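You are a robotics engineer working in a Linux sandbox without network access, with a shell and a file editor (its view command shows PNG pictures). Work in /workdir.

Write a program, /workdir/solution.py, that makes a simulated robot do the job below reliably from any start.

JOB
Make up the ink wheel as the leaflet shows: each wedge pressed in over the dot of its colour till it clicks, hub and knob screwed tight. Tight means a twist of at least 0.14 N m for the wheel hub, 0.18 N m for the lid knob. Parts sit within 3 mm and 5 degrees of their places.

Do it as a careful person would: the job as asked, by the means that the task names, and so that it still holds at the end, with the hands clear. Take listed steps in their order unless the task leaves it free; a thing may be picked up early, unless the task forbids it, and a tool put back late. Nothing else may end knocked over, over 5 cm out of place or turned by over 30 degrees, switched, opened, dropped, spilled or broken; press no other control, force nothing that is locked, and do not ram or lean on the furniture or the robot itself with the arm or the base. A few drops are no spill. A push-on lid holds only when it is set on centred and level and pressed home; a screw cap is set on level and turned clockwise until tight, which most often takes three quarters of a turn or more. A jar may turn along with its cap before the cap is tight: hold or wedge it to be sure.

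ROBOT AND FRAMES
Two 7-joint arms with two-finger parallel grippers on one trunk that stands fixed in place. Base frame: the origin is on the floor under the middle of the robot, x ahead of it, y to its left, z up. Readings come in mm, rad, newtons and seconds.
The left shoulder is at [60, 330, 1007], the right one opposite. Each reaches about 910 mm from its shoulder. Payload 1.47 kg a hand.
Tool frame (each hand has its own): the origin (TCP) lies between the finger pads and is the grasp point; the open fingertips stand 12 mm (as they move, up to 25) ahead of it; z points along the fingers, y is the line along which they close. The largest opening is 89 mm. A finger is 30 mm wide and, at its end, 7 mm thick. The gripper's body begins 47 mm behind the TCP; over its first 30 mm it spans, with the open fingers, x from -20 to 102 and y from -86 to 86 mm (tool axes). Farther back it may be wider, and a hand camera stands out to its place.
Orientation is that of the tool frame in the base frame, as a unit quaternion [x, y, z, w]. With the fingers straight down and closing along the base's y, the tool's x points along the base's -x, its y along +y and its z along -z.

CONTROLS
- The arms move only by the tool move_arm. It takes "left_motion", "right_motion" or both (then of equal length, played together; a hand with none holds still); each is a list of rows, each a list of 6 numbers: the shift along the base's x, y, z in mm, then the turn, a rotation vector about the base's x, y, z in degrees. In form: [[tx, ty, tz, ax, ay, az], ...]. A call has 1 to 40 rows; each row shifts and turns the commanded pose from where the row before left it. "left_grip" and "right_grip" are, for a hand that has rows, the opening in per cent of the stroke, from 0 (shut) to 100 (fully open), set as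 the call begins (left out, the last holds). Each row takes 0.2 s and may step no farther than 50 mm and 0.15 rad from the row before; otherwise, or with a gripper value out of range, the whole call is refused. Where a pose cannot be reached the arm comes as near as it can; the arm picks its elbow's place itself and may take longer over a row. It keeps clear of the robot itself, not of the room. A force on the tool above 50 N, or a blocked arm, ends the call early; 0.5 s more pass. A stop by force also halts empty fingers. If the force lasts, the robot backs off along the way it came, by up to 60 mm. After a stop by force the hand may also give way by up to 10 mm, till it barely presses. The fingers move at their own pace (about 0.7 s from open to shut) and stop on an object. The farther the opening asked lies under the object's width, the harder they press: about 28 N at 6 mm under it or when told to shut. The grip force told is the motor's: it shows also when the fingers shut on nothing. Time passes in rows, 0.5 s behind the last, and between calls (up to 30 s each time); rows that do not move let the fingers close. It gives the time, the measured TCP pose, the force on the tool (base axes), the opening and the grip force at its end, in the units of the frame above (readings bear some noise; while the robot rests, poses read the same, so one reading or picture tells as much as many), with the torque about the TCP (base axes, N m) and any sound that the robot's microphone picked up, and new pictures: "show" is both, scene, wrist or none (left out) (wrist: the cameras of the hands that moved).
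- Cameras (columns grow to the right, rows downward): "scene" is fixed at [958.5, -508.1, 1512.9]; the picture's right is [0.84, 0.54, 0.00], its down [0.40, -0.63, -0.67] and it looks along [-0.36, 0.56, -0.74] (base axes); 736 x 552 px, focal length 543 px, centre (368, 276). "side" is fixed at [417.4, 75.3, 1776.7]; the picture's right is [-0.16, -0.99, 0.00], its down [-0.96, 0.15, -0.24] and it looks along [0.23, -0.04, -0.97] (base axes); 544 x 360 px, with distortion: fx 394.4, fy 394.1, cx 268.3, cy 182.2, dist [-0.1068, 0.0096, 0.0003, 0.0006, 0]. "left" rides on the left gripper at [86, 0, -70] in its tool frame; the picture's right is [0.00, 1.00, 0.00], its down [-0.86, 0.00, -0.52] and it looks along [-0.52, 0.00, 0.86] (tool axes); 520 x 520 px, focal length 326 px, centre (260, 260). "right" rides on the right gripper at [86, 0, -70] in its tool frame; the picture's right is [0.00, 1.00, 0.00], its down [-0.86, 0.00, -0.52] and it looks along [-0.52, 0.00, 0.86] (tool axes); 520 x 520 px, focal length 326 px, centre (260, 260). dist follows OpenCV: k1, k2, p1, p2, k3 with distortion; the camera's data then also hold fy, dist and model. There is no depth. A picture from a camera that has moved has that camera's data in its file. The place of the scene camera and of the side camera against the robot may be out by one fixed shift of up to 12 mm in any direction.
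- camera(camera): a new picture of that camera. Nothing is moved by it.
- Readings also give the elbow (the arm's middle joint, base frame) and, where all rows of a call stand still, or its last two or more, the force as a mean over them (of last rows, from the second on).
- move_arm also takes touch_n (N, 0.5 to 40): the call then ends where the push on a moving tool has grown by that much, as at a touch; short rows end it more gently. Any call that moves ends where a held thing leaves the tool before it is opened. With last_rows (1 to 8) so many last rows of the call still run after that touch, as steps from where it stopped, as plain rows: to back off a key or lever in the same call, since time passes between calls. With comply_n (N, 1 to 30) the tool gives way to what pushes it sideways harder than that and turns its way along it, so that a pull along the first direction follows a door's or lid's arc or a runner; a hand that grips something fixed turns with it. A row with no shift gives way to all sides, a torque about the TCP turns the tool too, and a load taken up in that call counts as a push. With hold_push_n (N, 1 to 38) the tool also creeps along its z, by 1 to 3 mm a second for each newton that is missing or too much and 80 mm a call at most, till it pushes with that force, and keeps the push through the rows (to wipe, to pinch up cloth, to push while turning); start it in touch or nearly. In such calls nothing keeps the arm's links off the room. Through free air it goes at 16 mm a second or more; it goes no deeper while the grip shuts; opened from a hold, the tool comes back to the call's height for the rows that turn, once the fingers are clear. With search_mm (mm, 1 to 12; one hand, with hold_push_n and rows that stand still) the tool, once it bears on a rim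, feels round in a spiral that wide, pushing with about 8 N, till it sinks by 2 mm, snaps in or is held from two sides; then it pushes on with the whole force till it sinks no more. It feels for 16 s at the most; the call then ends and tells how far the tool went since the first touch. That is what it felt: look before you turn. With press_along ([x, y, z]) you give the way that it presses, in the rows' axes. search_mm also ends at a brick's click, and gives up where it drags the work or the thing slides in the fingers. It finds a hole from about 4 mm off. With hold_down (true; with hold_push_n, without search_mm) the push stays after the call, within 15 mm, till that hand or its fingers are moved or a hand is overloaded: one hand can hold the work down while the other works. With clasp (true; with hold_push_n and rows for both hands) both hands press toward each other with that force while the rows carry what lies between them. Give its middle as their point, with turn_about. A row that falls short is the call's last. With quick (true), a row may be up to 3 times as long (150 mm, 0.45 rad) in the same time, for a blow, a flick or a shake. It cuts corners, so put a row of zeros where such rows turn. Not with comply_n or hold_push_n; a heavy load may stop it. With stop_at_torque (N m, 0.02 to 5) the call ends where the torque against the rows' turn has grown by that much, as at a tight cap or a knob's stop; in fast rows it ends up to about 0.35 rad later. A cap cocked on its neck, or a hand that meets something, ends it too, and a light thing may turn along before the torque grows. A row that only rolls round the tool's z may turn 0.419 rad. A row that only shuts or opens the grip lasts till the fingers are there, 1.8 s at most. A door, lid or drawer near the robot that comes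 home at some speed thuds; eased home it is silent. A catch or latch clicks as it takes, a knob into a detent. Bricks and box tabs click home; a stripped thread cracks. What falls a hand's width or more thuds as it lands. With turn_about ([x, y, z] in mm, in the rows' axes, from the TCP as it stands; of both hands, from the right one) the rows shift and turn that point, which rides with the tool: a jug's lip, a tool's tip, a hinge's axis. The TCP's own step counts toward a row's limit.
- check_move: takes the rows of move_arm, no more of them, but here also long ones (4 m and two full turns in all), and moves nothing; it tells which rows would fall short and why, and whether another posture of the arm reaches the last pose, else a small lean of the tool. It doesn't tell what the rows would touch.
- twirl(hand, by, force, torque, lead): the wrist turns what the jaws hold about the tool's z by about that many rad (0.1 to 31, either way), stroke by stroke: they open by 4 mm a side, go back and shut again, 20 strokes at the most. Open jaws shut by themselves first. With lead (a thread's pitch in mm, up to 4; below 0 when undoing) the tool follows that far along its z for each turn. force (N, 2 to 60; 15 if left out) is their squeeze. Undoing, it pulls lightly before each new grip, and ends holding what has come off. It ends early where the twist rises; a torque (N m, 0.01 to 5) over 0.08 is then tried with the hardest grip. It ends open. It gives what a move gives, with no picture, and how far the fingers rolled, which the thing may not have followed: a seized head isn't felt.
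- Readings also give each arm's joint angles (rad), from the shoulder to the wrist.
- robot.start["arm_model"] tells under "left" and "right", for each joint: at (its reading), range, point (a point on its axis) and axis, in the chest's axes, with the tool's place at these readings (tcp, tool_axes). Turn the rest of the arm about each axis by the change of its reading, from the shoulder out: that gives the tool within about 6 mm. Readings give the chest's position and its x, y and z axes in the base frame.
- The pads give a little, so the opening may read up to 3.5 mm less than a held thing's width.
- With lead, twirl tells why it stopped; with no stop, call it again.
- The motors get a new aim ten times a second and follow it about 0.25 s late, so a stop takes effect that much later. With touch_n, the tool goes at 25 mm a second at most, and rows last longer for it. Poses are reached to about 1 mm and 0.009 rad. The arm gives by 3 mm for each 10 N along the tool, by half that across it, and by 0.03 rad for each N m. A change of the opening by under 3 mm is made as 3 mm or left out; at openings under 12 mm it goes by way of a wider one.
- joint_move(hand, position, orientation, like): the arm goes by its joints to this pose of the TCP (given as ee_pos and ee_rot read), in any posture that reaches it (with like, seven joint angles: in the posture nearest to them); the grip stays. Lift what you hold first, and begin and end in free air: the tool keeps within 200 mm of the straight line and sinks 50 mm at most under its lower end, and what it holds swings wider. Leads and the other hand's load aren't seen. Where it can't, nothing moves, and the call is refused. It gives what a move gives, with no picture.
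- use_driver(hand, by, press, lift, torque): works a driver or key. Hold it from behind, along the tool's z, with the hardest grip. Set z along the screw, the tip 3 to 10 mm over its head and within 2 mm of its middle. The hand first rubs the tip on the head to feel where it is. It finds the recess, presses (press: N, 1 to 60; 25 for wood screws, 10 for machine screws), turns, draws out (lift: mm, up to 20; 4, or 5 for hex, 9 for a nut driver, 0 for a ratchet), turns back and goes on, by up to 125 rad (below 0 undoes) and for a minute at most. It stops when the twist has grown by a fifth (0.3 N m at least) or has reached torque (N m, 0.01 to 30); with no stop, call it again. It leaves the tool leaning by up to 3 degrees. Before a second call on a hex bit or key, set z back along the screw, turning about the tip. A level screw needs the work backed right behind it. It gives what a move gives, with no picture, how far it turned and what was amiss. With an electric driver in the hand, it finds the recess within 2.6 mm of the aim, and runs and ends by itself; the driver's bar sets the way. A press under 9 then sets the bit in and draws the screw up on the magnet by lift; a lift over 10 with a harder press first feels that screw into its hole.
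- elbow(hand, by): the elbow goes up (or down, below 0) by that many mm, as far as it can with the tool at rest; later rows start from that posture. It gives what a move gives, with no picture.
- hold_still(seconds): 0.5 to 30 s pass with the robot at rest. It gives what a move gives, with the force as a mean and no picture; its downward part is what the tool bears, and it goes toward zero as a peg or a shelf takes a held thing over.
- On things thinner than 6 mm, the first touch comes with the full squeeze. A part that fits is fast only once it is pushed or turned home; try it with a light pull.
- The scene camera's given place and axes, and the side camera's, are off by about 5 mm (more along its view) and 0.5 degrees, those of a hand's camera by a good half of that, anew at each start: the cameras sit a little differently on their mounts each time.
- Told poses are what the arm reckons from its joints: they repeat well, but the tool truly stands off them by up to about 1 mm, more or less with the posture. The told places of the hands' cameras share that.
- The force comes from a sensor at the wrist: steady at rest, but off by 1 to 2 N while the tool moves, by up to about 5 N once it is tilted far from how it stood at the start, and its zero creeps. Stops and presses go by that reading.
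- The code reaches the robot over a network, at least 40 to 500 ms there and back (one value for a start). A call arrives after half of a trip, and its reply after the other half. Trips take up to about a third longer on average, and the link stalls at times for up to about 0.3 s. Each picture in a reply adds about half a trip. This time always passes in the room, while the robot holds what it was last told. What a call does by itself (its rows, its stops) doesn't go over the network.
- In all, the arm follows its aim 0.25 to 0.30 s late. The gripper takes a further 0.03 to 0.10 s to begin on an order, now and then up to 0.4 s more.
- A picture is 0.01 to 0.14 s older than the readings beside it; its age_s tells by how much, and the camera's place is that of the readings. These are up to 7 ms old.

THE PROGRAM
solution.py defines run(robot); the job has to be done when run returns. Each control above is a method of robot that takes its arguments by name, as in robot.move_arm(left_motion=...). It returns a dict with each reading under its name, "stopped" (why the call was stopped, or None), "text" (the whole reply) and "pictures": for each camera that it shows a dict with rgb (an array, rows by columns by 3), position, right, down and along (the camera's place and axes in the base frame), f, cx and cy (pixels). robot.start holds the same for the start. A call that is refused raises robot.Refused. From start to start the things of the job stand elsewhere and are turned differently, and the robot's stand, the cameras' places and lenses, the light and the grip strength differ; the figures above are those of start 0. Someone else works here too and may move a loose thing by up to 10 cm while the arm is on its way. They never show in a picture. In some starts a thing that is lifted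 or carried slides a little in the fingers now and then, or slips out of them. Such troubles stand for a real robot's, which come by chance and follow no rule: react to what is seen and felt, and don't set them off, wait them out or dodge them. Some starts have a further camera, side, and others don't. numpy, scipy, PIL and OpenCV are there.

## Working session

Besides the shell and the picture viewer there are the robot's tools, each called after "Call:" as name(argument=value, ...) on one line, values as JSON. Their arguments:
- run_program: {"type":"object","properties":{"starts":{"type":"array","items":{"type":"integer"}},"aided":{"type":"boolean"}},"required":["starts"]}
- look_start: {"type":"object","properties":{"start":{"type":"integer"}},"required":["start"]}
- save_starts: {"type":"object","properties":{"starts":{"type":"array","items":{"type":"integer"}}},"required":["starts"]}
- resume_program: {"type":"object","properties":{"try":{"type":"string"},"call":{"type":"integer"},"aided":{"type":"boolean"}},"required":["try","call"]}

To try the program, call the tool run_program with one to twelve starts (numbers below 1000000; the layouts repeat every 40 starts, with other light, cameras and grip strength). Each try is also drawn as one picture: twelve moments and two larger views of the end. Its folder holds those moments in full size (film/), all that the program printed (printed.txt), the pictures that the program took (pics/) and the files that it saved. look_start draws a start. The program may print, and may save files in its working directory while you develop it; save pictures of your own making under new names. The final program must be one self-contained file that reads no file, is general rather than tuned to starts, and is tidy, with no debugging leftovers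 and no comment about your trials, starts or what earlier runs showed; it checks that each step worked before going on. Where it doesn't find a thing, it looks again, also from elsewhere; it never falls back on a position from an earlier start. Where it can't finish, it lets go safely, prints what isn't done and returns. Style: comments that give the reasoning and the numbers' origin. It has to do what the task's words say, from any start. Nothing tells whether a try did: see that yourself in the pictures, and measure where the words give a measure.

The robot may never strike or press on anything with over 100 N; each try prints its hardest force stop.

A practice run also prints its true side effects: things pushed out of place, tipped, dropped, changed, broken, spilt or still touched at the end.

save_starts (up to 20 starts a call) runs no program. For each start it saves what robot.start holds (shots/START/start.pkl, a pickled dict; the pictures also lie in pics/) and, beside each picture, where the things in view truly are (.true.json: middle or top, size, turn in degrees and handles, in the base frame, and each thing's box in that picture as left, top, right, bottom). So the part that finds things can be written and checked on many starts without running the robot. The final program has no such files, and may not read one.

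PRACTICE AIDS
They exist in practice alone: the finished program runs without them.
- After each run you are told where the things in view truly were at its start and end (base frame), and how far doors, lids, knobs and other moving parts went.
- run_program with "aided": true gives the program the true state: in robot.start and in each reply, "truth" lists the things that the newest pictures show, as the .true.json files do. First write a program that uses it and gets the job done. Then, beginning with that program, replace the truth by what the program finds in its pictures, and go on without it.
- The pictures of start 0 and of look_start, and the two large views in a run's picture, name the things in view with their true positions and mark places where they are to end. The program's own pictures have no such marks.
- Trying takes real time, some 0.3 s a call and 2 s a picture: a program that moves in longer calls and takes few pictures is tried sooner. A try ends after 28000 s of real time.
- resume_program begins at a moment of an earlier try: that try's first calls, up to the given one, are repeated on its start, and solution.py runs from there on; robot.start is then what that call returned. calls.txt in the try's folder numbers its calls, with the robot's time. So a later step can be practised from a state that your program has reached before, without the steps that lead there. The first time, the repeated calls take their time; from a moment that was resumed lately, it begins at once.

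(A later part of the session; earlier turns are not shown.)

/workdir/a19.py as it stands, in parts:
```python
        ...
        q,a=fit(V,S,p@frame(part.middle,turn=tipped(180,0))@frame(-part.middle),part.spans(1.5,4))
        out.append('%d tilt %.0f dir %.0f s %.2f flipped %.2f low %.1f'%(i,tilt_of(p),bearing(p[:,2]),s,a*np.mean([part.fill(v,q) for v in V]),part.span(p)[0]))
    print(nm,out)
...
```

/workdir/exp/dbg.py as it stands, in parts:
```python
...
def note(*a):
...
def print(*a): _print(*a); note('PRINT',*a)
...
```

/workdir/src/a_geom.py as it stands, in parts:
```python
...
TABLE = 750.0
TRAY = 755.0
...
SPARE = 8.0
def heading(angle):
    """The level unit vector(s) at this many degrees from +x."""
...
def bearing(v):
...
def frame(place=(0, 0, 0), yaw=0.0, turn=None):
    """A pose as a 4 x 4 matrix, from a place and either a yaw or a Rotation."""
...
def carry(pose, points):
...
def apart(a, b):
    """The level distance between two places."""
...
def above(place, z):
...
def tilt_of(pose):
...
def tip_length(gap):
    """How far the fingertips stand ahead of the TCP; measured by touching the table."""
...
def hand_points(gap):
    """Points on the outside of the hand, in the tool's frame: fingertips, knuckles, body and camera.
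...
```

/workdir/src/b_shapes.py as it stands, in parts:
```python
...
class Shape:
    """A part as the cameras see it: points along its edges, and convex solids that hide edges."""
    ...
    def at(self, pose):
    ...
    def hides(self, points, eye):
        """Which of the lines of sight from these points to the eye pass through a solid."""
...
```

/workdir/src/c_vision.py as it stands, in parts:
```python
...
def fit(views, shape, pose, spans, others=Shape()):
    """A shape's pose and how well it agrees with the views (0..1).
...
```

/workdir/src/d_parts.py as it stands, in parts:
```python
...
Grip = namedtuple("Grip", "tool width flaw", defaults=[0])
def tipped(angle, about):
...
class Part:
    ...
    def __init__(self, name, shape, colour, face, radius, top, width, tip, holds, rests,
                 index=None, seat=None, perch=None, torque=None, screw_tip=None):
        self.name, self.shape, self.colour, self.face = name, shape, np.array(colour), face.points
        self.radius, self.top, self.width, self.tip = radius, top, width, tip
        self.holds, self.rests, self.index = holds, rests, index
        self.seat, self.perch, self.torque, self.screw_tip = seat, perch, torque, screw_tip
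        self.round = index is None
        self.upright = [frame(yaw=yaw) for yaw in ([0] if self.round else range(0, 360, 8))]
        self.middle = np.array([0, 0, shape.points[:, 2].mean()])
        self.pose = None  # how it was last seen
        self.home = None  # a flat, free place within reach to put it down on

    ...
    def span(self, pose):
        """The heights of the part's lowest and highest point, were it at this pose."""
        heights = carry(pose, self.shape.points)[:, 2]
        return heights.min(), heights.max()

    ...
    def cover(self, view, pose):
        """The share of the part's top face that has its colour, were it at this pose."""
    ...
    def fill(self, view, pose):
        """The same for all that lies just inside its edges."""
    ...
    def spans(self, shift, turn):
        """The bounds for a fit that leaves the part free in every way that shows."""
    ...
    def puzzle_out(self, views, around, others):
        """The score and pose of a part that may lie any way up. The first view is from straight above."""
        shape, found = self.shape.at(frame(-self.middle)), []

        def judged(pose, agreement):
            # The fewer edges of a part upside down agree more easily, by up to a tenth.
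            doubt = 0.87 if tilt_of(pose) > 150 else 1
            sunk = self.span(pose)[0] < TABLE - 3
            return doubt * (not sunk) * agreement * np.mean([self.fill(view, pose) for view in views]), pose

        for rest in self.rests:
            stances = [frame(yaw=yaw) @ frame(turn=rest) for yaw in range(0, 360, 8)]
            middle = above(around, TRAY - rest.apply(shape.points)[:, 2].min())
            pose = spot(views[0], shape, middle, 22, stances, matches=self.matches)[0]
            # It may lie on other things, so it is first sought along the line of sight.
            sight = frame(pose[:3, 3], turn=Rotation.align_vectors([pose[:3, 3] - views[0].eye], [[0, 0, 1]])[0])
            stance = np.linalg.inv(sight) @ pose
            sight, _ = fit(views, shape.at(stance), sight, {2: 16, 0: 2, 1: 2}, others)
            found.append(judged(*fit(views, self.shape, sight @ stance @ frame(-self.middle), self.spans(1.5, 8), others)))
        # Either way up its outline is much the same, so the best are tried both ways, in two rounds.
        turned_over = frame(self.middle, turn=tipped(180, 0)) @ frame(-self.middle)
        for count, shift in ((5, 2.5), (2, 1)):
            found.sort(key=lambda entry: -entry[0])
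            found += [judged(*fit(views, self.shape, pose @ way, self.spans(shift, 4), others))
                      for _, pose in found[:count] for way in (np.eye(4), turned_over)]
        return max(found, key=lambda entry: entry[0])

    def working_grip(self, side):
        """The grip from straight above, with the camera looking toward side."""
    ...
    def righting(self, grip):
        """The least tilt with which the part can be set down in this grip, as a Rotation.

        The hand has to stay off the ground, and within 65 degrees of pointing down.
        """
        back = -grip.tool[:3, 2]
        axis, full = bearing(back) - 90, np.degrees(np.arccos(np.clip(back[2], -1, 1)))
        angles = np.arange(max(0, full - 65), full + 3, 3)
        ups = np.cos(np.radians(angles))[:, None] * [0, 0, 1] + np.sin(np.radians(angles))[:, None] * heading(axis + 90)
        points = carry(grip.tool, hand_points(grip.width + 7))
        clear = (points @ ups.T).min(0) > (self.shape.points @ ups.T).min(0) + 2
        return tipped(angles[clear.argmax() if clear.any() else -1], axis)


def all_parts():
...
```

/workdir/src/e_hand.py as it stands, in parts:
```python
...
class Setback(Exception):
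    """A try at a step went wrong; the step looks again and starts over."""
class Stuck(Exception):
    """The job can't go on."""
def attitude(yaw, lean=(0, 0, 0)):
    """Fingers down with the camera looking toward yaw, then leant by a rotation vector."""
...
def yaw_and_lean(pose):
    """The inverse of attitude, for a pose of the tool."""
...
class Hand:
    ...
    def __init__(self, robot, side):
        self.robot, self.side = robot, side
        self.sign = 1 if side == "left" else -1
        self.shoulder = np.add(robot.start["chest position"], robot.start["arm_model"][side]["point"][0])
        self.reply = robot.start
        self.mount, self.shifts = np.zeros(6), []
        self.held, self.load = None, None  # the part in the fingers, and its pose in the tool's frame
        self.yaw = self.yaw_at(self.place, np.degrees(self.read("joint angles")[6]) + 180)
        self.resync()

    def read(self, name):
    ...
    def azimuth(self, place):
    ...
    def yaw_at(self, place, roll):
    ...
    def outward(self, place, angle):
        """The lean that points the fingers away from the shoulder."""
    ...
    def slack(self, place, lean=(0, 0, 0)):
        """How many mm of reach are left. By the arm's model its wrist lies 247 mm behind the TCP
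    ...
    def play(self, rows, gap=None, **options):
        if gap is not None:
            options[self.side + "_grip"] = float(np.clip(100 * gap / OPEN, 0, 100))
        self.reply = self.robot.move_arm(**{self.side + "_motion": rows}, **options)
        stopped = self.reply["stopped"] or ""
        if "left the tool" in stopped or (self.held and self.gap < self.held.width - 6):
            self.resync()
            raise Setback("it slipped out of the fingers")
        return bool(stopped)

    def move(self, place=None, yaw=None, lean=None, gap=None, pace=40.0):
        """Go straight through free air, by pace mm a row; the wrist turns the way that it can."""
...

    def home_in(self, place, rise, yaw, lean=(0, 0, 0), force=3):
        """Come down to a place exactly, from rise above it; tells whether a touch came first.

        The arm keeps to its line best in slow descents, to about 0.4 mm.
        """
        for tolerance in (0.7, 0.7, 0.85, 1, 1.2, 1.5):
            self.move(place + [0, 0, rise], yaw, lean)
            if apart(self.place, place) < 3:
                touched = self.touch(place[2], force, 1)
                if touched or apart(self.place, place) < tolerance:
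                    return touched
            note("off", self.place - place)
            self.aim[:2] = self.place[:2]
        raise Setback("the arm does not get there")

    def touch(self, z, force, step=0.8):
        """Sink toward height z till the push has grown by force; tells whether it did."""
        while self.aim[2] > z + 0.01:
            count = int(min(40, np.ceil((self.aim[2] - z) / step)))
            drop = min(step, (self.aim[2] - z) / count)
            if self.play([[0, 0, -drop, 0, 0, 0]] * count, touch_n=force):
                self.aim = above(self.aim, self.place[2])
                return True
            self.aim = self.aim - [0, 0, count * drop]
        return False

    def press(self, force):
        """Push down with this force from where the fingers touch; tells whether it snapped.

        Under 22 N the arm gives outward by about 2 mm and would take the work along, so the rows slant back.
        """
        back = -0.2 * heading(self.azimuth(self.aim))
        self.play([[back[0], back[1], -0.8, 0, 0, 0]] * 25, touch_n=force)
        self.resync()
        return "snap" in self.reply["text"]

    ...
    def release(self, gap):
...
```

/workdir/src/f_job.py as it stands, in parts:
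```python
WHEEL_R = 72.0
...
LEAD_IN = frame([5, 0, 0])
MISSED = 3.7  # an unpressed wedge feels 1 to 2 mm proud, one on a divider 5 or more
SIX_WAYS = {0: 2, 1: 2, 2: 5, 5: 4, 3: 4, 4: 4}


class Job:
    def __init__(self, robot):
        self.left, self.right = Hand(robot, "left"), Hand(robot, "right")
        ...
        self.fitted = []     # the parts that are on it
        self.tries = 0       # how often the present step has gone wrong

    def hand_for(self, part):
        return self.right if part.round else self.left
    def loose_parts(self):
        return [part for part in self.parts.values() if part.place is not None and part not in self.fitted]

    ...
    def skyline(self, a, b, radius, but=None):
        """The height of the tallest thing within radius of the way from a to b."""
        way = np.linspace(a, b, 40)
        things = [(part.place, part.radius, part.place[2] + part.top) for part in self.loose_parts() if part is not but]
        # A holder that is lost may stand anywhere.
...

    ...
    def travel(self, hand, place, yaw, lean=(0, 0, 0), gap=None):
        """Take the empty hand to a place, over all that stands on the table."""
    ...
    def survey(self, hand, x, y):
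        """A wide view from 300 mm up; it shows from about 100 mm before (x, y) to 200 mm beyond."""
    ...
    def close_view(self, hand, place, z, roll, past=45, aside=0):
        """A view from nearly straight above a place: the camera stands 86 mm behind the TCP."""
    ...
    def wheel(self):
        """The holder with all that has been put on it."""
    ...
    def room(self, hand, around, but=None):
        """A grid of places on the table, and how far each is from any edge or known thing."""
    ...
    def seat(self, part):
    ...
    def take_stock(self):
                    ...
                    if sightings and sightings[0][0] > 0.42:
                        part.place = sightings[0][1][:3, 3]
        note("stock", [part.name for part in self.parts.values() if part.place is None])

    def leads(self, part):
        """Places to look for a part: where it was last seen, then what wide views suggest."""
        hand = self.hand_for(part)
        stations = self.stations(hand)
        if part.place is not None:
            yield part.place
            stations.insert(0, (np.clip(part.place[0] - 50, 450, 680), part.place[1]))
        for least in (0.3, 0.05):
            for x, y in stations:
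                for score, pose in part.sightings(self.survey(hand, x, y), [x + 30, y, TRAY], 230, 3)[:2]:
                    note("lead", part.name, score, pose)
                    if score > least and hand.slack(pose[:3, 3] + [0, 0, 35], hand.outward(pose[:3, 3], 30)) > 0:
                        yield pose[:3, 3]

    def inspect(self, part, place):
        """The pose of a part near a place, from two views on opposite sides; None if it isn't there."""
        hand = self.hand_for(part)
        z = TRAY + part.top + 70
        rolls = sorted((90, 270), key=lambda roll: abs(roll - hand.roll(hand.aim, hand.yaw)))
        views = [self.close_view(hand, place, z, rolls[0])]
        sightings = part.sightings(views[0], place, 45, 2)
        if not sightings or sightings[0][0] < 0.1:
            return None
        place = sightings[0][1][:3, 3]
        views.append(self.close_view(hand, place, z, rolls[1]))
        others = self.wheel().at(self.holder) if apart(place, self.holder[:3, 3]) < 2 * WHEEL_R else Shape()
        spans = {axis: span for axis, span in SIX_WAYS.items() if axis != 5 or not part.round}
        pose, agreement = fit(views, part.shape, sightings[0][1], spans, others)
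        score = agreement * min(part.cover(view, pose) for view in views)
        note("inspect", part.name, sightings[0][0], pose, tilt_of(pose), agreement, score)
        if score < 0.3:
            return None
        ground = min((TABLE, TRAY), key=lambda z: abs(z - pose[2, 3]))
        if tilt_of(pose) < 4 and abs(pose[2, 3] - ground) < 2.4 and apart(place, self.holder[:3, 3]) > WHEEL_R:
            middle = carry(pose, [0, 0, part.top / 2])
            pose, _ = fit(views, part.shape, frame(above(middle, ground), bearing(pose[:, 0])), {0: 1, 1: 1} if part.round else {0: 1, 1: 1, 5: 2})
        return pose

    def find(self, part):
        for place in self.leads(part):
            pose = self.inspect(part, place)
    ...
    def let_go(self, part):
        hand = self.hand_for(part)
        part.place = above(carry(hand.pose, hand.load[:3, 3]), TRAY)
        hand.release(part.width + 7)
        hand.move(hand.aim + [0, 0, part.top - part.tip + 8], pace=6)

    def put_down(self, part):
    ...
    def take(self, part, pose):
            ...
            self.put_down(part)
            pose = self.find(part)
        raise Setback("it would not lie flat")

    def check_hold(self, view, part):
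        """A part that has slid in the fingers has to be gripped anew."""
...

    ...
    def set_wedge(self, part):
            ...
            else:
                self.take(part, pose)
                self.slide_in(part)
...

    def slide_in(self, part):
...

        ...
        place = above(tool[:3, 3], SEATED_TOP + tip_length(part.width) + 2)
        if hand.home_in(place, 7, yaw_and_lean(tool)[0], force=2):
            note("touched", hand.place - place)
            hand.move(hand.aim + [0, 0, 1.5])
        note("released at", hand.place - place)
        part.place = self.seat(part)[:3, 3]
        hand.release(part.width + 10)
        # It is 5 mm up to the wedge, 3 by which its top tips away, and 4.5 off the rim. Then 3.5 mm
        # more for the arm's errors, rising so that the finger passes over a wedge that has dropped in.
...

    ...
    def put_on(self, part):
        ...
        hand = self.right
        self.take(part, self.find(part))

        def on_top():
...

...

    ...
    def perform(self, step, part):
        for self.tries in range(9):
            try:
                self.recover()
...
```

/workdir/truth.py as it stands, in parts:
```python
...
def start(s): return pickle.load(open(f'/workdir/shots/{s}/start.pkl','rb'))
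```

```bash
cd /workdir; python3 - <<'EOF'
p='src/e_hand.py'; s=open(p).read()
s=s.replace('''        self.held, self.load = None, None  # the part in the fingers, and its pose in the tool's frame
''','''        # The part in the fingers, its pose in the tool's frame, and its width between them.
        self.held, self.load, self.width = None, None, None
''')
s=s.replace("self.gap < self.held.width - 6","self.gap < self.width - 6")
a=s.index('    def home_in('); b=s.index('    def press(')
s=s[:a]+'''    def home_in(self, place, rise, yaw, lean=(0, 0, 0), force=3):
        """Come to a place exactly, along the fingers from rise before it; tells whether a touch came first.

        The arm keeps to its line best in slow descents, mostly to 0.4 mm; what is left is steered out.
        """
        along = attitude(yaw, lean).apply([0, 0, 1])
        for tolerance in (0.7, 0.7, 0.85, 1, 1.2, 1.5):
            self.move(place - rise * along, yaw, lean)
            if apart(self.place, place - rise * along) < 3:
                touched = self.touch(place[2], force, 1, along)
                if touched or apart(self.place, place) < tolerance:
                    return touched
            note("off", self.place - place)
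            self.aim[:2] = self.place[:2]
        raise Setback("the arm does not get there")

    def touch(self, z, force, step=0.8, way=(0, 0, -1)):
        """Sink toward height z till the push has grown by force; tells whether it did."""
        slope = np.array(way) / -way[2]
        while self.aim[2] > z + 0.01:
            count = int(min(40, np.ceil((self.aim[2] - z) / step)))
            row = slope * min(step, (self.aim[2] - z) / count)
            if self.play([[*row.tolist(), 0, 0, 0]] * count, touch_n=force):
                self.aim = self.aim + slope * (self.aim[2] - self.place[2])
                return True
            self.aim = self.aim + count * row
        return False

'''+s[b:]
open(p,'w').write(s)

p='src/f_job.py'; s=open(p).read()
def rep(old,new,n=1):
    global s
    assert s.count(old)>=1,old
    s=s.replace(old,new)
rep('''SIX_WAYS = {0: 2, 1: 2, 2: 5, 5: 4, 3: 4, 4: 4}
''','')
rep('''        self.tries = 0       # how often the present step has gone wrong
''','''        self.tries = 0       # how often the present step has gone wrong
        self.misgrips = []   # poses of the tool at which a pinch has failed in the present step
''')
rep("if part.place is not None and part not in self.fitted]","if part.pose is not None and part not in self.fitted]")
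rep("part.radius, part.place[2] + part.top) for","part.radius, part.span(part.pose)[1]) for")
rep('''                        part.place = sightings[0][1][:3, 3]
        note("stock", [part.name for part in self.parts.values() if part.place is None])''','''                        part.pose = sightings[0][1]
        note("stock", [part.name for part in self.parts.values() if part.pose is None])''')
a=s.index('    def leads('); b=s.index('    def check_hold(')
s=s[:a]+'''    def leads(self, part):
        """Places to look for a part, each with a radius: where it was last seen, then what wide views suggest."""
        hand = self.hand_for(part)
        stations, faint = self.stations(hand), []
        if part.pose is not None:
            yield part.place, 65
            stations.insert(0, (np.clip(part.place[0] - 50, 450, 680), part.place[1]))
        for x, y in stations:
            for score, pose in part.sightings(self.survey(hand, x, y), [x + 30, y, TRAY], 230, 3)[:3]:
                place = pose[:3, 3]
                note("lead", part.name, score, pose)
                if hand.slack(place + [0, 0, 35], hand.outward(place, 30)) < 0:
                    continue
                # Upright a part scores 0.45 or more, tumbled as little as 0.03.
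                if score > 0.35:
                    yield place, 30
                elif score > 0.02:
                    faint.append((score, place))
        faint.sort(key=lambda lead: -lead[0])
        for k, (_, place) in enumerate(faint):
            if all(apart(place, other) > 25 for _, other in faint[:k]):
                yield place, 30

    def lies_flat(self, pose):
        """Whether a part stands on the table or a tray; fits are good to 2 degrees and 1.7 mm."""
        return (tilt_of(pose) < 3.5 and min(abs(pose[2, 3] - z) for z in (TABLE, TRAY)) < 2.4
                and apart(pose[:3, 3], self.holder[:3, 3]) > WHEEL_R)

    def inspect(self, part, place, radius, thorough):
        """The pose of a part near a place, from views on opposite sides; None if it isn't there."""
        hand, z = self.hand_for(part), TRAY + part.top + 70
        rolls = sorted((90, 270), key=lambda roll: abs(roll - hand.roll(hand.aim, hand.yaw)))
        views = [self.close_view(hand, place, z, rolls[0])]
        sightings = [pose for _, pose in part.sightings(views[0], place, radius, 2) if part.fill(views[0], pose) > 0.3]
        if not sightings:
            return None
        place = sightings[0][:3, 3]
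        views.append(self.close_view(hand, place, z, rolls[1]))
        others = self.wheel().at(self.holder) if apart(place, self.holder[:3, 3]) < 2 * WHEEL_R else Shape()
        pose, agreement = fit(views, part.shape, sightings[0], part.spans(2.5, 4), others)
        score = agreement * min(part.cover(view, pose) for view in views)
        note("inspect", part.name, pose, tilt_of(pose), agreement, score)
        if thorough or score < 0.35 or not self.lies_flat(pose):
            # Three views from 35 degrees aside show its sides, and so how it is tilted and which way is up.
            slanted = [self.close_view(hand, place, z, 180 + (rolls[1] - 180) * share, -15) for share in (1.3, 0, -1.3)]
            views = views[::-1] + slanted
            score, pose = part.puzzle_out(views, place, others)
            note("puzzle", part.name, pose, tilt_of(pose), part.span(pose)[0], score, true_near(hand, part, pose))
            if score < 0.3:
                return None
        if self.lies_flat(pose):
            ground = min((TABLE, TRAY), key=lambda z: abs(z - pose[2, 3]))
            level = frame(above(carry(pose, part.middle), ground), bearing(pose[:, 0]))
            pose, _ = fit(views, part.shape, level, {0: 1, 1: 1} if part.round else {0: 1, 1: 1, 5: 2})
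        return pose

    def find(self, part, thorough):
        """Renew a part's pose. The search runs twice, since the part may be moved while it goes on."""
        for _ in range(2):
            for place, radius in self.leads(part):
                pose = self.inspect(part, place, radius, thorough)
                if pose is not None:
                    part.pose = pose
                    return
        raise Stuck(f"the {part.name} is not to be seen")

    def sheathed(self, part, load, width):
        """How far the hand has to draw back for its fingertips to be 5 mm clear of a part."""
        return tip_length(width) - carry(load, part.shape.points)[:, 2].min() + 5

    def pinch(self, part, grip):
        hand, tool, load = self.hand_for(part), part.pose @ grip.tool, np.linalg.inv(grip.tool)
        yaw, lean = yaw_and_lean(tool)
        rise = self.sheathed(part, load, grip.width)
        self.misgrips.append(tool)
        self.travel(hand, carry(tool, [0, 0, -rise - 8]), yaw, lean, grip.width + 12)
        if hand.home_in(tool[:3, 3], rise, yaw, lean, 4):
            raise Setback("the fingers landed on something")
        hand.grip(grip.width - 10)
        note("pinch", part.name, hand.gap, np.linalg.inv(tool) @ hand.pose)
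        if not -4 < hand.gap - grip.width < 2.5:
            raise Setback("the fingers did not close on it")
        self.misgrips.pop()
        # Closing centres the part between the fingers and squares it to them; the hand's other errors stay.
        load[[0, 2], 3] = (np.linalg.inv(hand.pose) @ part.pose)[[0, 2], 3]
        hand.held, hand.load, hand.width = part, load, grip.width

    def carry_to(self, part, pose):
        """Carry the held part low, so that a fall would be short, to above a pose for it."""
        hand = self.hand_for(part)
        tool = pose @ np.linalg.inv(hand.load)
        yaw, lean = yaw_and_lean(tool)
        hang = max(tool[2, 3] - part.span(pose)[0], hand.place[2] - part.span(hand.pose @ hand.load)[0])
        # As the hand swings the part dips by up to 0.15 mm a degree, and a leaning hand needs more room.
        swing = max(np.linalg.norm(lean), np.linalg.norm(hand.lean))
        z = self.skyline(hand.aim, tool[:3, 3], part.radius + 2 * swing, part) + 6 + hang + 0.15 * swing
        if hand.aim[2] < z:
            hand.move(above(hand.aim, z), pace=10)
        hand.move(above(tool[:3, 3], z), yaw, lean, pace=25)

    def let_go(self, part):
        hand = self.hand_for(part)
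        part.pose = hand.pose @ hand.load
        hand.release(hand.width + 7)
        hand.move(hand.aim - (self.sheathed(part, hand.load, hand.width) + 4) * hand.pose[:3, 2], pace=6)

    def put_down(self, part):
        """Set the held part on its home, as upright as the grip allows, with the hand leaning away from its shoulder.

        From a tilt of under 50 degrees each part falls onto its foot.
        """
        hand = self.hand_for(part)
        stance = frame(turn=part.righting(Grip(np.linalg.inv(hand.load), hand.width))) @ frame(-part.middle)
        poses = [frame(above(part.home, TRAY - part.span(stance)[0]), yaw) @ stance for yaw in range(0, 360, 10)]

        def ease(pose):
            tool = pose @ np.linalg.inv(hand.load)
            yaw, lean = yaw_and_lean(tool)
            roll = hand.roll(tool[:3, 3], yaw)
            return hand.slack(tool[:3, 3], lean) - 1000 * (abs(roll - 180) > 140) - 0.01 * abs(abs(roll - 180) - 90)

        pose = max(poses, key=ease)
        note("put down", part.name, pose, tilt_of(pose), yaw_and_lean(pose @ np.linalg.inv(hand.load)))
        self.carry_to(part, pose)
        hand.touch((pose @ np.linalg.inv(hand.load))[2, 3] - 10, 3, 1.5)
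        note("landed", hand.place - (pose @ np.linalg.inv(hand.load))[:3, 3])
        self.let_go(part)

    def free_place(self, part):
        """A clear, flat place well within reach, near the part and among the things on the table."""
        hand = self.hand_for(part)
        around = part.place - max(0, 70 - hand.slack(above(part.place, 790))) * heading(hand.azimuth(part.place))
        grid, clear = self.room(hand, around, part)
        places, clear = grid[::3, ::3].reshape(-1, 3), clear[::3, ::3].ravel()
        front = min(thing.place[0] for thing in self.parts.values() if thing.pose is not None)
        cost = (np.linalg.norm(places - around, axis=1) + 30 * np.clip(part.radius + 18 - clear, 0, None)
                + 30 * np.clip(front - places[:, 0], 0, None)
                + 30 * np.clip([3 * SPARE - hand.slack(above(place, 790)) for place in places], 0, None))
        return places[cost.argmin()]

    def ease_of(self, hand, tool):
        """Above 0 where the arm reaches a pose of the tool, with its wrist 25 degrees from its ends."""
        yaw, lean = yaw_and_lean(tool)
        return min(hand.slack(tool[:3, 3], lean) - SPARE, 155 - abs(hand.roll(tool[:3, 3], yaw) - 180))

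    def failures(self, tool):
        """How many pinches have failed with the fingers at much the same places."""
        return sum(apart(tool[:3, 3], other[:3, 3]) < 5 and abs(tool[:3, 1] @ other[:3, 1]) > 0.95 for other in self.misgrips)

    def rearrange(self, part):
        """Move a part that lies tilted, hemmed in or far off to a free place, by the best grip that has room."""
        hand = self.hand_for(part)
        part.home = self.free_place(part)
        things = sum((other.shape.at(other.pose) for other in self.loose_parts() if other is not part), self.wheel().at(self.holder))

        def cost(grip):
            """In degrees of the hand's lean. Under 762 the fingers may meet a tray's rim."""
            tool, tilt = part.pose @ grip.tool, np.degrees(part.righting(grip).magnitude())
            lowest = carry(tool, hand_points(grip.width + 12))[:, 2].min()
            return (180 - tilt_of(tool) + grip.flaw - 10 * min(0, self.ease_of(hand, tool)) + 60 * self.failures(tool)
                    + 0.3 * tilt + 3 * max(0, tilt - 40) + 3 * max(0, 762 - lowest))

        for grip in sorted(part.grips(part.pose), key=cost):
            tool = part.pose @ grip.tool
            points = carry(tool @ frame([0, 0, 1]), np.r_[hand_points(grip.width), hand_points(grip.width + 14)])
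            if points[:, 2].min() > part.span(part.pose)[0] and not things.hides(points, carry(tool, [0, 0, -5000])).any():
                note("rearrange", part.name, part.home, grip.width, grip.flaw, yaw_and_lean(tool), self.ease_of(hand, tool), cost(grip))
                self.pinch(part, grip)
                return self.put_down(part)
        raise Setback("there is no room for the fingers")

    def take(self, part):
        """Pick up a part that has been found, so that it can go to its seat."""
        hand = self.hand_for(part)
        for _ in range(5):
            if part.round:
                # Each try comes from another side, in case a neighbour is in the way.
                grips = [part.working_grip(hand.yaw_at(part.place, 90 + 45 * (self.tries % 4)) - bearing(part.pose[:, 0]))]
            else:
                grips = [part.working_grip(side) for side in (90, -90)]
                grips.sort(key=lambda grip: -min(self.ease_of(hand, pose @ grip.tool) for pose in (part.pose, self.seat(part) @ LEAD_IN)))
            tool = part.pose @ grips[0].tool
            if self.lies_flat(part.pose) and self.ease_of(hand, tool) >= 0 and not self.failures(tool):
                part.home = part.place
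                return self.pinch(part, grips[0])
            tumbled = tilt_of(part.pose) > 45
            self.rearrange(part)
            self.find(part, tumbled)
        raise Setback("it would not lie flat")

'''+s[b:]
rep('''        pose = self.find(part)
        off = np.linalg.inv(self.seat(part)) @ pose
''','''        self.find(part, self.tries > 0)
        off = np.linalg.inv(self.seat(part)) @ part.pose
''')
rep("self.take(part, pose)","self.take(part)")
rep('''        if hand.home_in(place, 7, yaw_and_lean(tool)[0], force=2):
            note("touched", hand.place - place)
            hand.move(hand.aim + [0, 0, 1.5])
        note("released at", hand.place - place)
        part.place = self.seat(part)[:3, 3]
        hand.release(part.width + 10)
''','''        early = hand.home_in(place, 7, yaw_and_lean(tool)[0], force=2)
        if early:
            note("touched", hand.place - place)
            hand.move(hand.aim + [0, 0, 1.5])
        note("released at", hand.place - place)
        part.pose = self.seat(part)
        hand.release(part.width + 10)
        if early and hand.touch(place[2], 2):
            hand.move(hand.aim + [0, 0, 1.5])
''')
rep('''        self.take(part, self.find(part))
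''','''        self.find(part, self.tries > 0)
        self.take(part)
''')
rep('''                part.place = above(carry(hand.pose, hand.load[:3, 3]), TRAY)
                hand.release(part.width - 10)
                if hand.gap > part.width - 6:
''','''                part.pose = frame(above(carry(hand.pose @ hand.load, part.middle), TRAY))
                hand.release(hand.width - 10)
                if hand.gap > hand.width - 6:
''')
rep('''        for self.tries in range(9):
''','''        self.misgrips = []
        for self.tries in range(9):
''')
open(p,'w').write(s)
EOF
cat >> exp/dbg.py <<'EOF'
_TN={'wheel hub':'wheel hub','lid':'wheel lid','lid knob':'lid knob'}
def true_near(hand,part,pose):
    T=[t for t in hand.reply.get('truth') or [] if t['name']==_TN.get(part.name,'ink wedge')]
    if not T: return ''
    c=carry(pose,part.middle); t=min(T,key=lambda t:np.linalg.norm(t['centre']-c))
    return 'TRUE tilt %s off %.0f'%(t['tilt'],np.linalg.norm(t['centre']-c))
EOF
grep -n "\.place\b" src/f_job.py | grep -v "hand.place" | cut -c1-170
```

```text
37:        things = [(part.place, part.radius, part.span(part.pose)[1]) for part in self.loose_parts() if part is not but]
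167:                blocked |= np.linalg.norm((grid - part.place)[..., :2], axis=-1) < part.radius
256:            yield part.place, 65
257:            stations.insert(0, (np.clip(part.place[0] - 50, 450, 680), part.place[1]))
382:        around = part.place - max(0, 70 - hand.slack(above(part.place, 790))) * heading(hand.azimuth(part.place))
385:        front = min(thing.place[0] for thing in self.parts.values() if thing.pose is not None)
428:                grips = [part.working_grip(hand.yaw_at(part.place, 90 + 45 * (self.tries % 4)) - bearing(part.pose[:, 0]))]
434:                part.home = part.place
```

```bash
cd /workdir; python3 - <<'EOF'
p='src/d_parts.py'; s=open(p).read()
def rep(old,new):
    global s
    assert s.count(old)>=1,old
    s=s.replace(old,new)
rep('''        self.middle = np.array([0, 0, shape.points[:, 2].mean()])
''','''        self.middle = np.array([0, 0, shape.points[:, 2].mean()])
        self.hull = np.r_[shape.points, shape.points * [1, 1, 0], [[0, 0, top]]]
''')
rep("heights = carry(pose, self.shape.points)[:, 2]","heights = carry(pose, self.hull)[:, 2]")
rep("middle = above(around, TRAY - rest.apply(shape.points)[:, 2].min())","middle = above(around, TRAY - rest.apply(self.hull - self.middle)[:, 2].min())")
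rep("(self.shape.points @ ups.T).min(0) + 2","(self.hull @ ups.T).min(0) + 2")
open(p,'w').write(s)
p='src/f_job.py'; s=open(p).read()
rep("carry(load, part.shape.points)[:, 2].min() + 5","carry(load, part.hull)[:, 2].min() + 5")
rep('''                grips = [part.working_grip(hand.yaw_at(part.place, 90 + 45 * (self.tries % 4)) - bearing(part.pose[:, 0]))]
''','''                yaw = hand.yaw_at(part.place, 90 + 45 * (self.tries % 4))
                part.pose = part.pose @ frame(yaw=yaw - 90 - bearing(part.pose[:, 0]))
                grips = [part.working_grip(90)]
''')
open(p,'w').write(s)
EOF
cat > exp/e10.py <<'EOF'
_hover=Job.hover; _done=set(); _rng=None
def _drop(job,part,seat):
    global _rng
    hand=job.hand_for(part)
    if _rng is None: _rng=np.random.default_rng(int(hand.robot.start['left_ee_pos'][0]*10)+SEED)
    rng=_rng
    if part.name in _done or part.name not in DROP: return _hover(job,part,seat)
    _done.add(part.name)
    H=job.holder[:3,3]; start=hand.aim.copy()
    spot_=start+rng.uniform(0.1,1.0)*(H-start)+rng.uniform(-25,25,3)
    swing=rng.choice(SWINGS) if part.name!='lid' else 0
    if swing:
        hand.move(above(hand.aim,900),pace=15)
        yaw=hand.yaw_at(spot_,180); lean=hand.outward(spot_,swing); ax=attitude(yaw,lean).apply([0,0,1])
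        place=above(spot_,job.skyline(spot_,spot_,part.radius+40,part)+(22 if not part.round else 12))-35*ax
        if hand.slack(place,lean)<5: place=place-40*heading(hand.azimuth(place))
        hand.move(above(place,900),yaw,lean); hand.move(place)
        hand.held=None; hand.grip(70)
    else:
        z=job.skyline(start,H,part.radius,part)+6+hand.aim[2]-part.pose[2,3]
        hand.move(above(start,z),pace=10); hand.move(above(spot_,z),pace=25)
        hand.held=None; hand.move(hand.aim+0.15*above(H-start,0),gap=part.width+14,pace=25)
    hand.held=part
    raise Setback('DROPPED swing %d'%swing)
Job.hover=_drop
SEED=0; SWINGS=[0,50,60,70]
DROP=['yellow wedge','red wedge','teal wedge','green wedge','brown wedge','purple wedge','wheel hub','lid','lid knob']
EOF
python3 build.py exp/dbg.py exp/e10.py; cat > a20.py <<'EOF'
exec(open('dev.py').read())
np.set_printoptions(suppress=True,precision=1,linewidth=200)
P=all_parts()
for name,R in (('red',tipped(90,-20)),('red',tipped(90,90)),('red',tipped(90,-90)),('red',tipped(180,0)),('red',tipped(30,40)),('hub',tipped(119,0)),('knob',tipped(90,0)),('knob',tipped(180,0)),('lid',tipped(15,0))):
    part=P[name]; pose=frame([0,0,0],turn=R); pose[2,3]=755-part.span(pose)[0]
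    t0=time.time(); G=list(part.grips(pose))
    def cost(grip):
        tool, tilt = pose @ grip.tool, np.degrees(part.righting(grip).magnitude())
        lowest = carry(tool, hand_points(grip.width + 12))[:, 2].min()
        return (180 - tilt_of(tool) + grip.flaw + 0.3 * tilt + 3 * max(0, tilt - 40) + 3 * max(0, 762 - lowest))
    G=[g for g in sorted(G,key=cost) if carry(pose@g.tool@frame([0,0,1]),hand_points(g.width+14))[:,2].min()>755]
    print(name,'tilt %.0f'%tilt_of(pose),len(G),'%.1fs'%(time.time()-t0))
    for g in G[:3:2]:
        r=part.righting(g); print('   w',g.width,'flaw %.0f lean %.0f'%(g.flaw,180-tilt_of(pose@g.tool)),'final tilt %.0f lean %.0f'%(np.degrees(r.magnitude()),180-tilt_of(frame(turn=r)@g.tool)),'tips',carry(g.tool,[0,0,tip_length(g.width)]),'cost %.0f'%cost(g))
EOF
python3 a20.py
```

```text
1572 lines
red tilt 90 384 0.1s
   w 20.0 flaw 13 lean 2 final tilt 34 lean 56 tips [ 4.9  5.7 10. ] cost 26
   w 20.0 flaw 13 lean 4 final tilt 34 lean 56 tips [ 5.4  5.5 10. ] cost 28
red tilt 90 260 0.2s
   w 20.0 flaw 13 lean 0 final tilt 31 lean 59 tips [-3.  0. 10.] cost 23
   w 20.0 flaw 13 lean 6 final tilt 31 lean 59 tips [-3.   0.6 10. ] cost 29
red tilt 90 736 0.2s
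   w 20.0 flaw 13 lean 0 final tilt 28 lean 62 tips [ 9. -0. 10.] cost 22
   w 20.0 flaw 13 lean 6 final tilt 28 lean 62 tips [ 9.   0.6 10. ] cost 28
red tilt 180 716 0.2s
   w 38.0 flaw 8 lean 36 final tilt 79 lean 65 tips [-0.   5.2  2. ] cost 185
   w 38.0 flaw 0 lean 36 final tilt 79 lean 65 tips [-0.   1.3  6.7] cost 188
red tilt 30 608 0.2s
   w 38.0 flaw 0 lean 19 final tilt 0 lean 24 tips [-0.   1.2 11.1] cost 19
   w 38.0 flaw 0 lean 20 final tilt 0 lean 18 tips [-0.   1.  11.5] cost 20
hub tilt 119 1214 0.6s
   w 44.5 flaw 14 lean 17 final tilt 37 lean 65 tips [ 0.  -6.2  9.3] cost 42
   w 44.5 flaw 14 lean 11 final tilt 43 lean 65 tips [ 0.  -5.3  9.7] cost 47
knob tilt 90 412 0.4s
   w 27.3 flaw 8 lean 0 final tilt 25 lean 65 tips [ 0.  -8.  15.2] cost 17
   w 27.3 flaw 8 lean 6 final tilt 31 lean 65 tips [ 0.  -6.4 15.9] cost 25
knob tilt 180 2568 0.7s
   w 27.3 flaw 15 lean 36 final tilt 79 lean 65 tips [-0.4  1.6  4.9] cost 204
   w 27.3 flaw 15 lean 36 final tilt 79 lean 65 tips [ 1.6 -0.   4.9] cost 204
lid tilt 15 1814 0.6s
   w 29.6 flaw 0 lean 3 final tilt 0 lean 12 tips [ 0.  -0.4 26.9] cost 3
   w 29.6 flaw 0 lean 5 final tilt 0 lean 12 tips [ 0.1 -0.4 26.9] cost 5
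```

```bash
cd /workdir; python3 - <<'EOF'
p='src/d_parts.py'; s=open(p).read()
def rep(old,new):
    global s
    assert s.count(old)>=1,old
    s=s.replace(old,new)
rep('''        The hand has to stay off the ground, and within 65 degrees of pointing down.
''','''        The hand has to stay off the ground. It leans by up to 40 degrees, or by up to 65 if that is
        needed to bring the tilt down to 40: from under 50 each part falls onto its foot.
''')
rep("np.arange(max(0, full - 65), full + 3, 3)","np.arange(max(0, full - 65, min(40, full - 40)), full + 3, 3)")
open(p,'w').write(s)
p='src/f_job.py'; s=open(p).read()
rep('''with the hand leaning away from its shoulder.

        From a tilt of under 50 degrees each part falls onto its foot.
        """''','''with the hand leaning away from its shoulder."""''')
rep("3 * max(0, tilt - 40)","3 * max(0, tilt - 42)")
open(p,'w').write(s)
EOF
python3 build.py exp/dbg.py exp/e10.py
```

```text
1570 lines
```

Call:
run_program(starts=[1,17], aided=true)

```text
start 1: the program ran to its end; ended at 4208 s after 1703 calls; force stops 0; side effects: none; picture: runs/025_start1/film.png
truly, at the start (base frame, mm): round pad holder middle [615.0, -38.0, 759.0], turned -96.0 degrees; ink wedge middle [551.0, 262.0, 765.0], turned -100.0 degrees; ink wedge middle [638.0, 221.0, 765.0], turned -55.0 degrees; ink wedge middle [541.0, 137.0, 765.0], turned -10.0 degrees; ink wedge middle [648.0, 341.0, 765.0], turned 20.0 degrees; ink wedge middle [626.0, 104.0, 765.0], turned 65.0 degrees; ink wedge middle [541.0, 203.0, 765.0], turned -70.0 degrees; ink wedge middle [630.0, 282.0, 765.0], turned -40.0 degrees; ink wedge middle [555.0, 328.0, 765.0], turned 5.0 degrees; ink wedge middle [619.0, 159.0, 765.0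], turned 50.0 degrees; wheel lid middle [613.0, -343.0, 773.0], turned -89.0 degrees; wheel hub middle [656.0, -219.0, 781.0], turned -59.0 degrees; lid knob middle [582.0, -166.0, 764.0], turned 79.0 degrees; ink wedge tray middle [590.0, 230.0, 755.0], turned -95.0 degrees; lid tray middle [612.0, -308.0, 755.0], turned -89.0 degrees
truly, at the end (base frame, mm): round pad holder middle [608.0, -31.0, 759.0], turned -96.0 degrees; ink wedge middle [651.0, -35.0, 765.0], turned -96.0 degrees; ink wedge middle [642.0, -68.0, 765.0], turned -96.0 degrees; ink wedge middle [614.0, -76.0, 765.0], turned -96.0 degrees; ink wedge middle [577.0, -69.0, 765.0], turned -96.0 degrees; ink wedge middle [563.0, -48.0, 765.0], turned -96.0 degrees; ink wedge middle [568.0, -6.0, 765.0], turned -96.0 degrees; ink wedge middle [585.0, 12.0, 765.0], turned -96.0 degrees; ink wedge middle [623.0, 11.0, 765.0], turned -96.0 degrees; ink wedge middle [648.0, -2.0, 765.0], turned -96.0 degrees; wheel lid middle [608.0, -30.0, 784.0], turned 134.0 degrees; wheel hub middle [608.0, -31.0, 786.0], turned -50.0 degrees; lid knob middle [573.0, -77.0, 799.0], turned -103.0 degrees; lid tray middle [612.0, -308.0, 755.0], turned -89.0 degrees; ink wedge tray middle [590.0, 230.0, 755.0], turned -95.0 degrees; rocker blotter middle [780.0, -465.0, 778.0], turned -84.0 degrees
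truly, parts that move: seal press die slides from 0 (shut) to 4 (open) mm: -0 at the start, -0 to -0 on the way, -0 at the end
yellow wedge: DROPPED swing 50
red wedge: DROPPED swing 50
teal wedge: DROPPED swing 0
green wedge: DROPPED swing 50
brown wedge: DROPPED swing 0
purple wedge: DROPPED swing 50
purple wedge: it slipped out of the fingers
wheel hub: DROPPED swing 0
lid: DROPPED swing 0
lid knob: DROPPED swing 60
Stopped: the lid knob is not to be seen. Not done: put on the lid knob, tighten the lid knob

start 17: the program ran to its end; ended at 1476 s after 549 calls; force stops 0; side effects: none; picture: runs/025_start17/film.png
truly, at the start (base frame, mm): round pad holder middle [735.0, -17.0, 759.0], turned 24.0 degrees; ink wedge middle [677.0, 362.0, 765.0], turned -98.0 degrees; ink wedge middle [765.0, 323.0, 765.0], turned -54.0 degrees; ink wedge middle [662.0, 217.0, 765.0], turned -106.0 degrees; ink wedge middle [772.0, 444.0, 765.0], turned 21.0 degrees; ink wedge middle [756.0, 206.0, 765.0], turned 66.0 degrees; ink wedge middle [637.0, 281.0, 765.0], turned 177.0 degrees; ink wedge middle [756.0, 384.0, 765.0], turned -39.0 degrees; ink wedge middle [669.0, 445.0, 765.0], turned -105.0 degrees; ink wedge middle [748.0, 262.0, 765.0], turned 51.0 degrees; wheel lid middle [683.0, -365.0, 773.0], turned 18.0 degrees; wheel hub middle [746.0, -194.0, 781.0], turned -93.0 degrees; lid knob middle [686.0, -204.0, 764.0], turned 157.0 degrees; lid tray middle [698.0, -301.0, 755.0], turned -93.0 degrees
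truly, at the end (base frame, mm): round pad holder middle [697.0, -31.0, 759.0], turned -141.0 degrees; ink wedge middle [724.0, -65.0, 765.0], turned -141.0 degrees; ink wedge middle [694.0, -81.0, 765.0], turned -141.0 degrees; ink wedge middle [669.0, -67.0, 765.0], turned -141.0 degrees; ink wedge middle [772.0, 444.0, 765.0], turned 21.0 degrees; ink wedge middle [659.0, -3.0, 765.0], turned 79.0 degrees; ink wedge middle [687.0, 15.0, 765.0], turned -142.0 degrees; ink wedge middle [756.0, 384.0, 765.0], turned -39.0 degrees; ink wedge middle [669.0, 445.0, 765.0], turned -105.0 degrees; ink wedge middle [748.0, 262.0, 765.0], turned 51.0 degrees; wheel lid middle [683.0, -365.0, 773.0], turned 18.0 degrees; wheel hub middle [746.0, -194.0, 781.0], turned -93.0 degrees; lid knob middle [686.0, -204.0, 764.0], turned 157.0 degrees; lid tray middle [698.0, -301.0, 755.0], turned -93.0 degrees; ink wedge tray middle [717.0, 332.0, 755.0], turned -94.0 degrees
yellow wedge: DROPPED swing 0
red wedge: DROPPED swing 70
teal wedge: DROPPED swing 50
teal wedge: it did not click
teal wedge: it did not click
teal wedge: it did not click
teal wedge: it did not click
teal wedge: it did not click
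teal wedge: it did not click
teal wedge: it did not click
teal wedge: it did not click
Stopped: no luck with the teal wedge. Not done: press in the teal wedge, press in the green wedge, press in the brown wedge, press in the pink wedge, press in the purple wedge, put on the wheel hub, tighten the wheel hub, put on the lid, put on the lid knob, tighten the lid knob
```

```bash
cd /workdir && ls && wc -l src/*.py && cat build.py
```

```text
a1.py
a10.py
a11.py
a12.py
a13.py
a14.py
a15.py
a16.py
a17.py
a18.py
a19.py
a2.py
a20.py
a3.py
a4.py
a5.py
a6.py
a7.py
a8.py
a9.py
base0.py
build.py
cal_r1.npy
cases.py
chk1.py
dev.py
exp
m1.py
m2.py
m3.py
mont.py
ortho.py
pics
runs
shots
show1.py
solution.py
src
src_v1
src_v2
start0
t1.py
t2.py
t3.py
t4.py
t5.py
t6.py
t7.py
truth.py
v
vis0.py
   72 src/a_geom.py
  124 src/b_shapes.py
  240 src/c_vision.py
  165 src/d_parts.py
  207 src/e_hand.py
  687 src/f_job.py
 1495 total
import sys,glob,re
parts=sorted(glob.glob('src/*.py'))
txt='\n\n'.join(open(p).read().strip('\n')+'\n' for p in parts)
if len(sys.argv)>1:
    for m in sys.argv[1:]: txt+='\n\n'+open(m).read()
else:
    txt=''.join(l for l in txt.splitlines(True) if not l.strip().startswith('note('))
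open('solution.py','w').write(txt)
print(len(txt.splitlines()),'lines')
```

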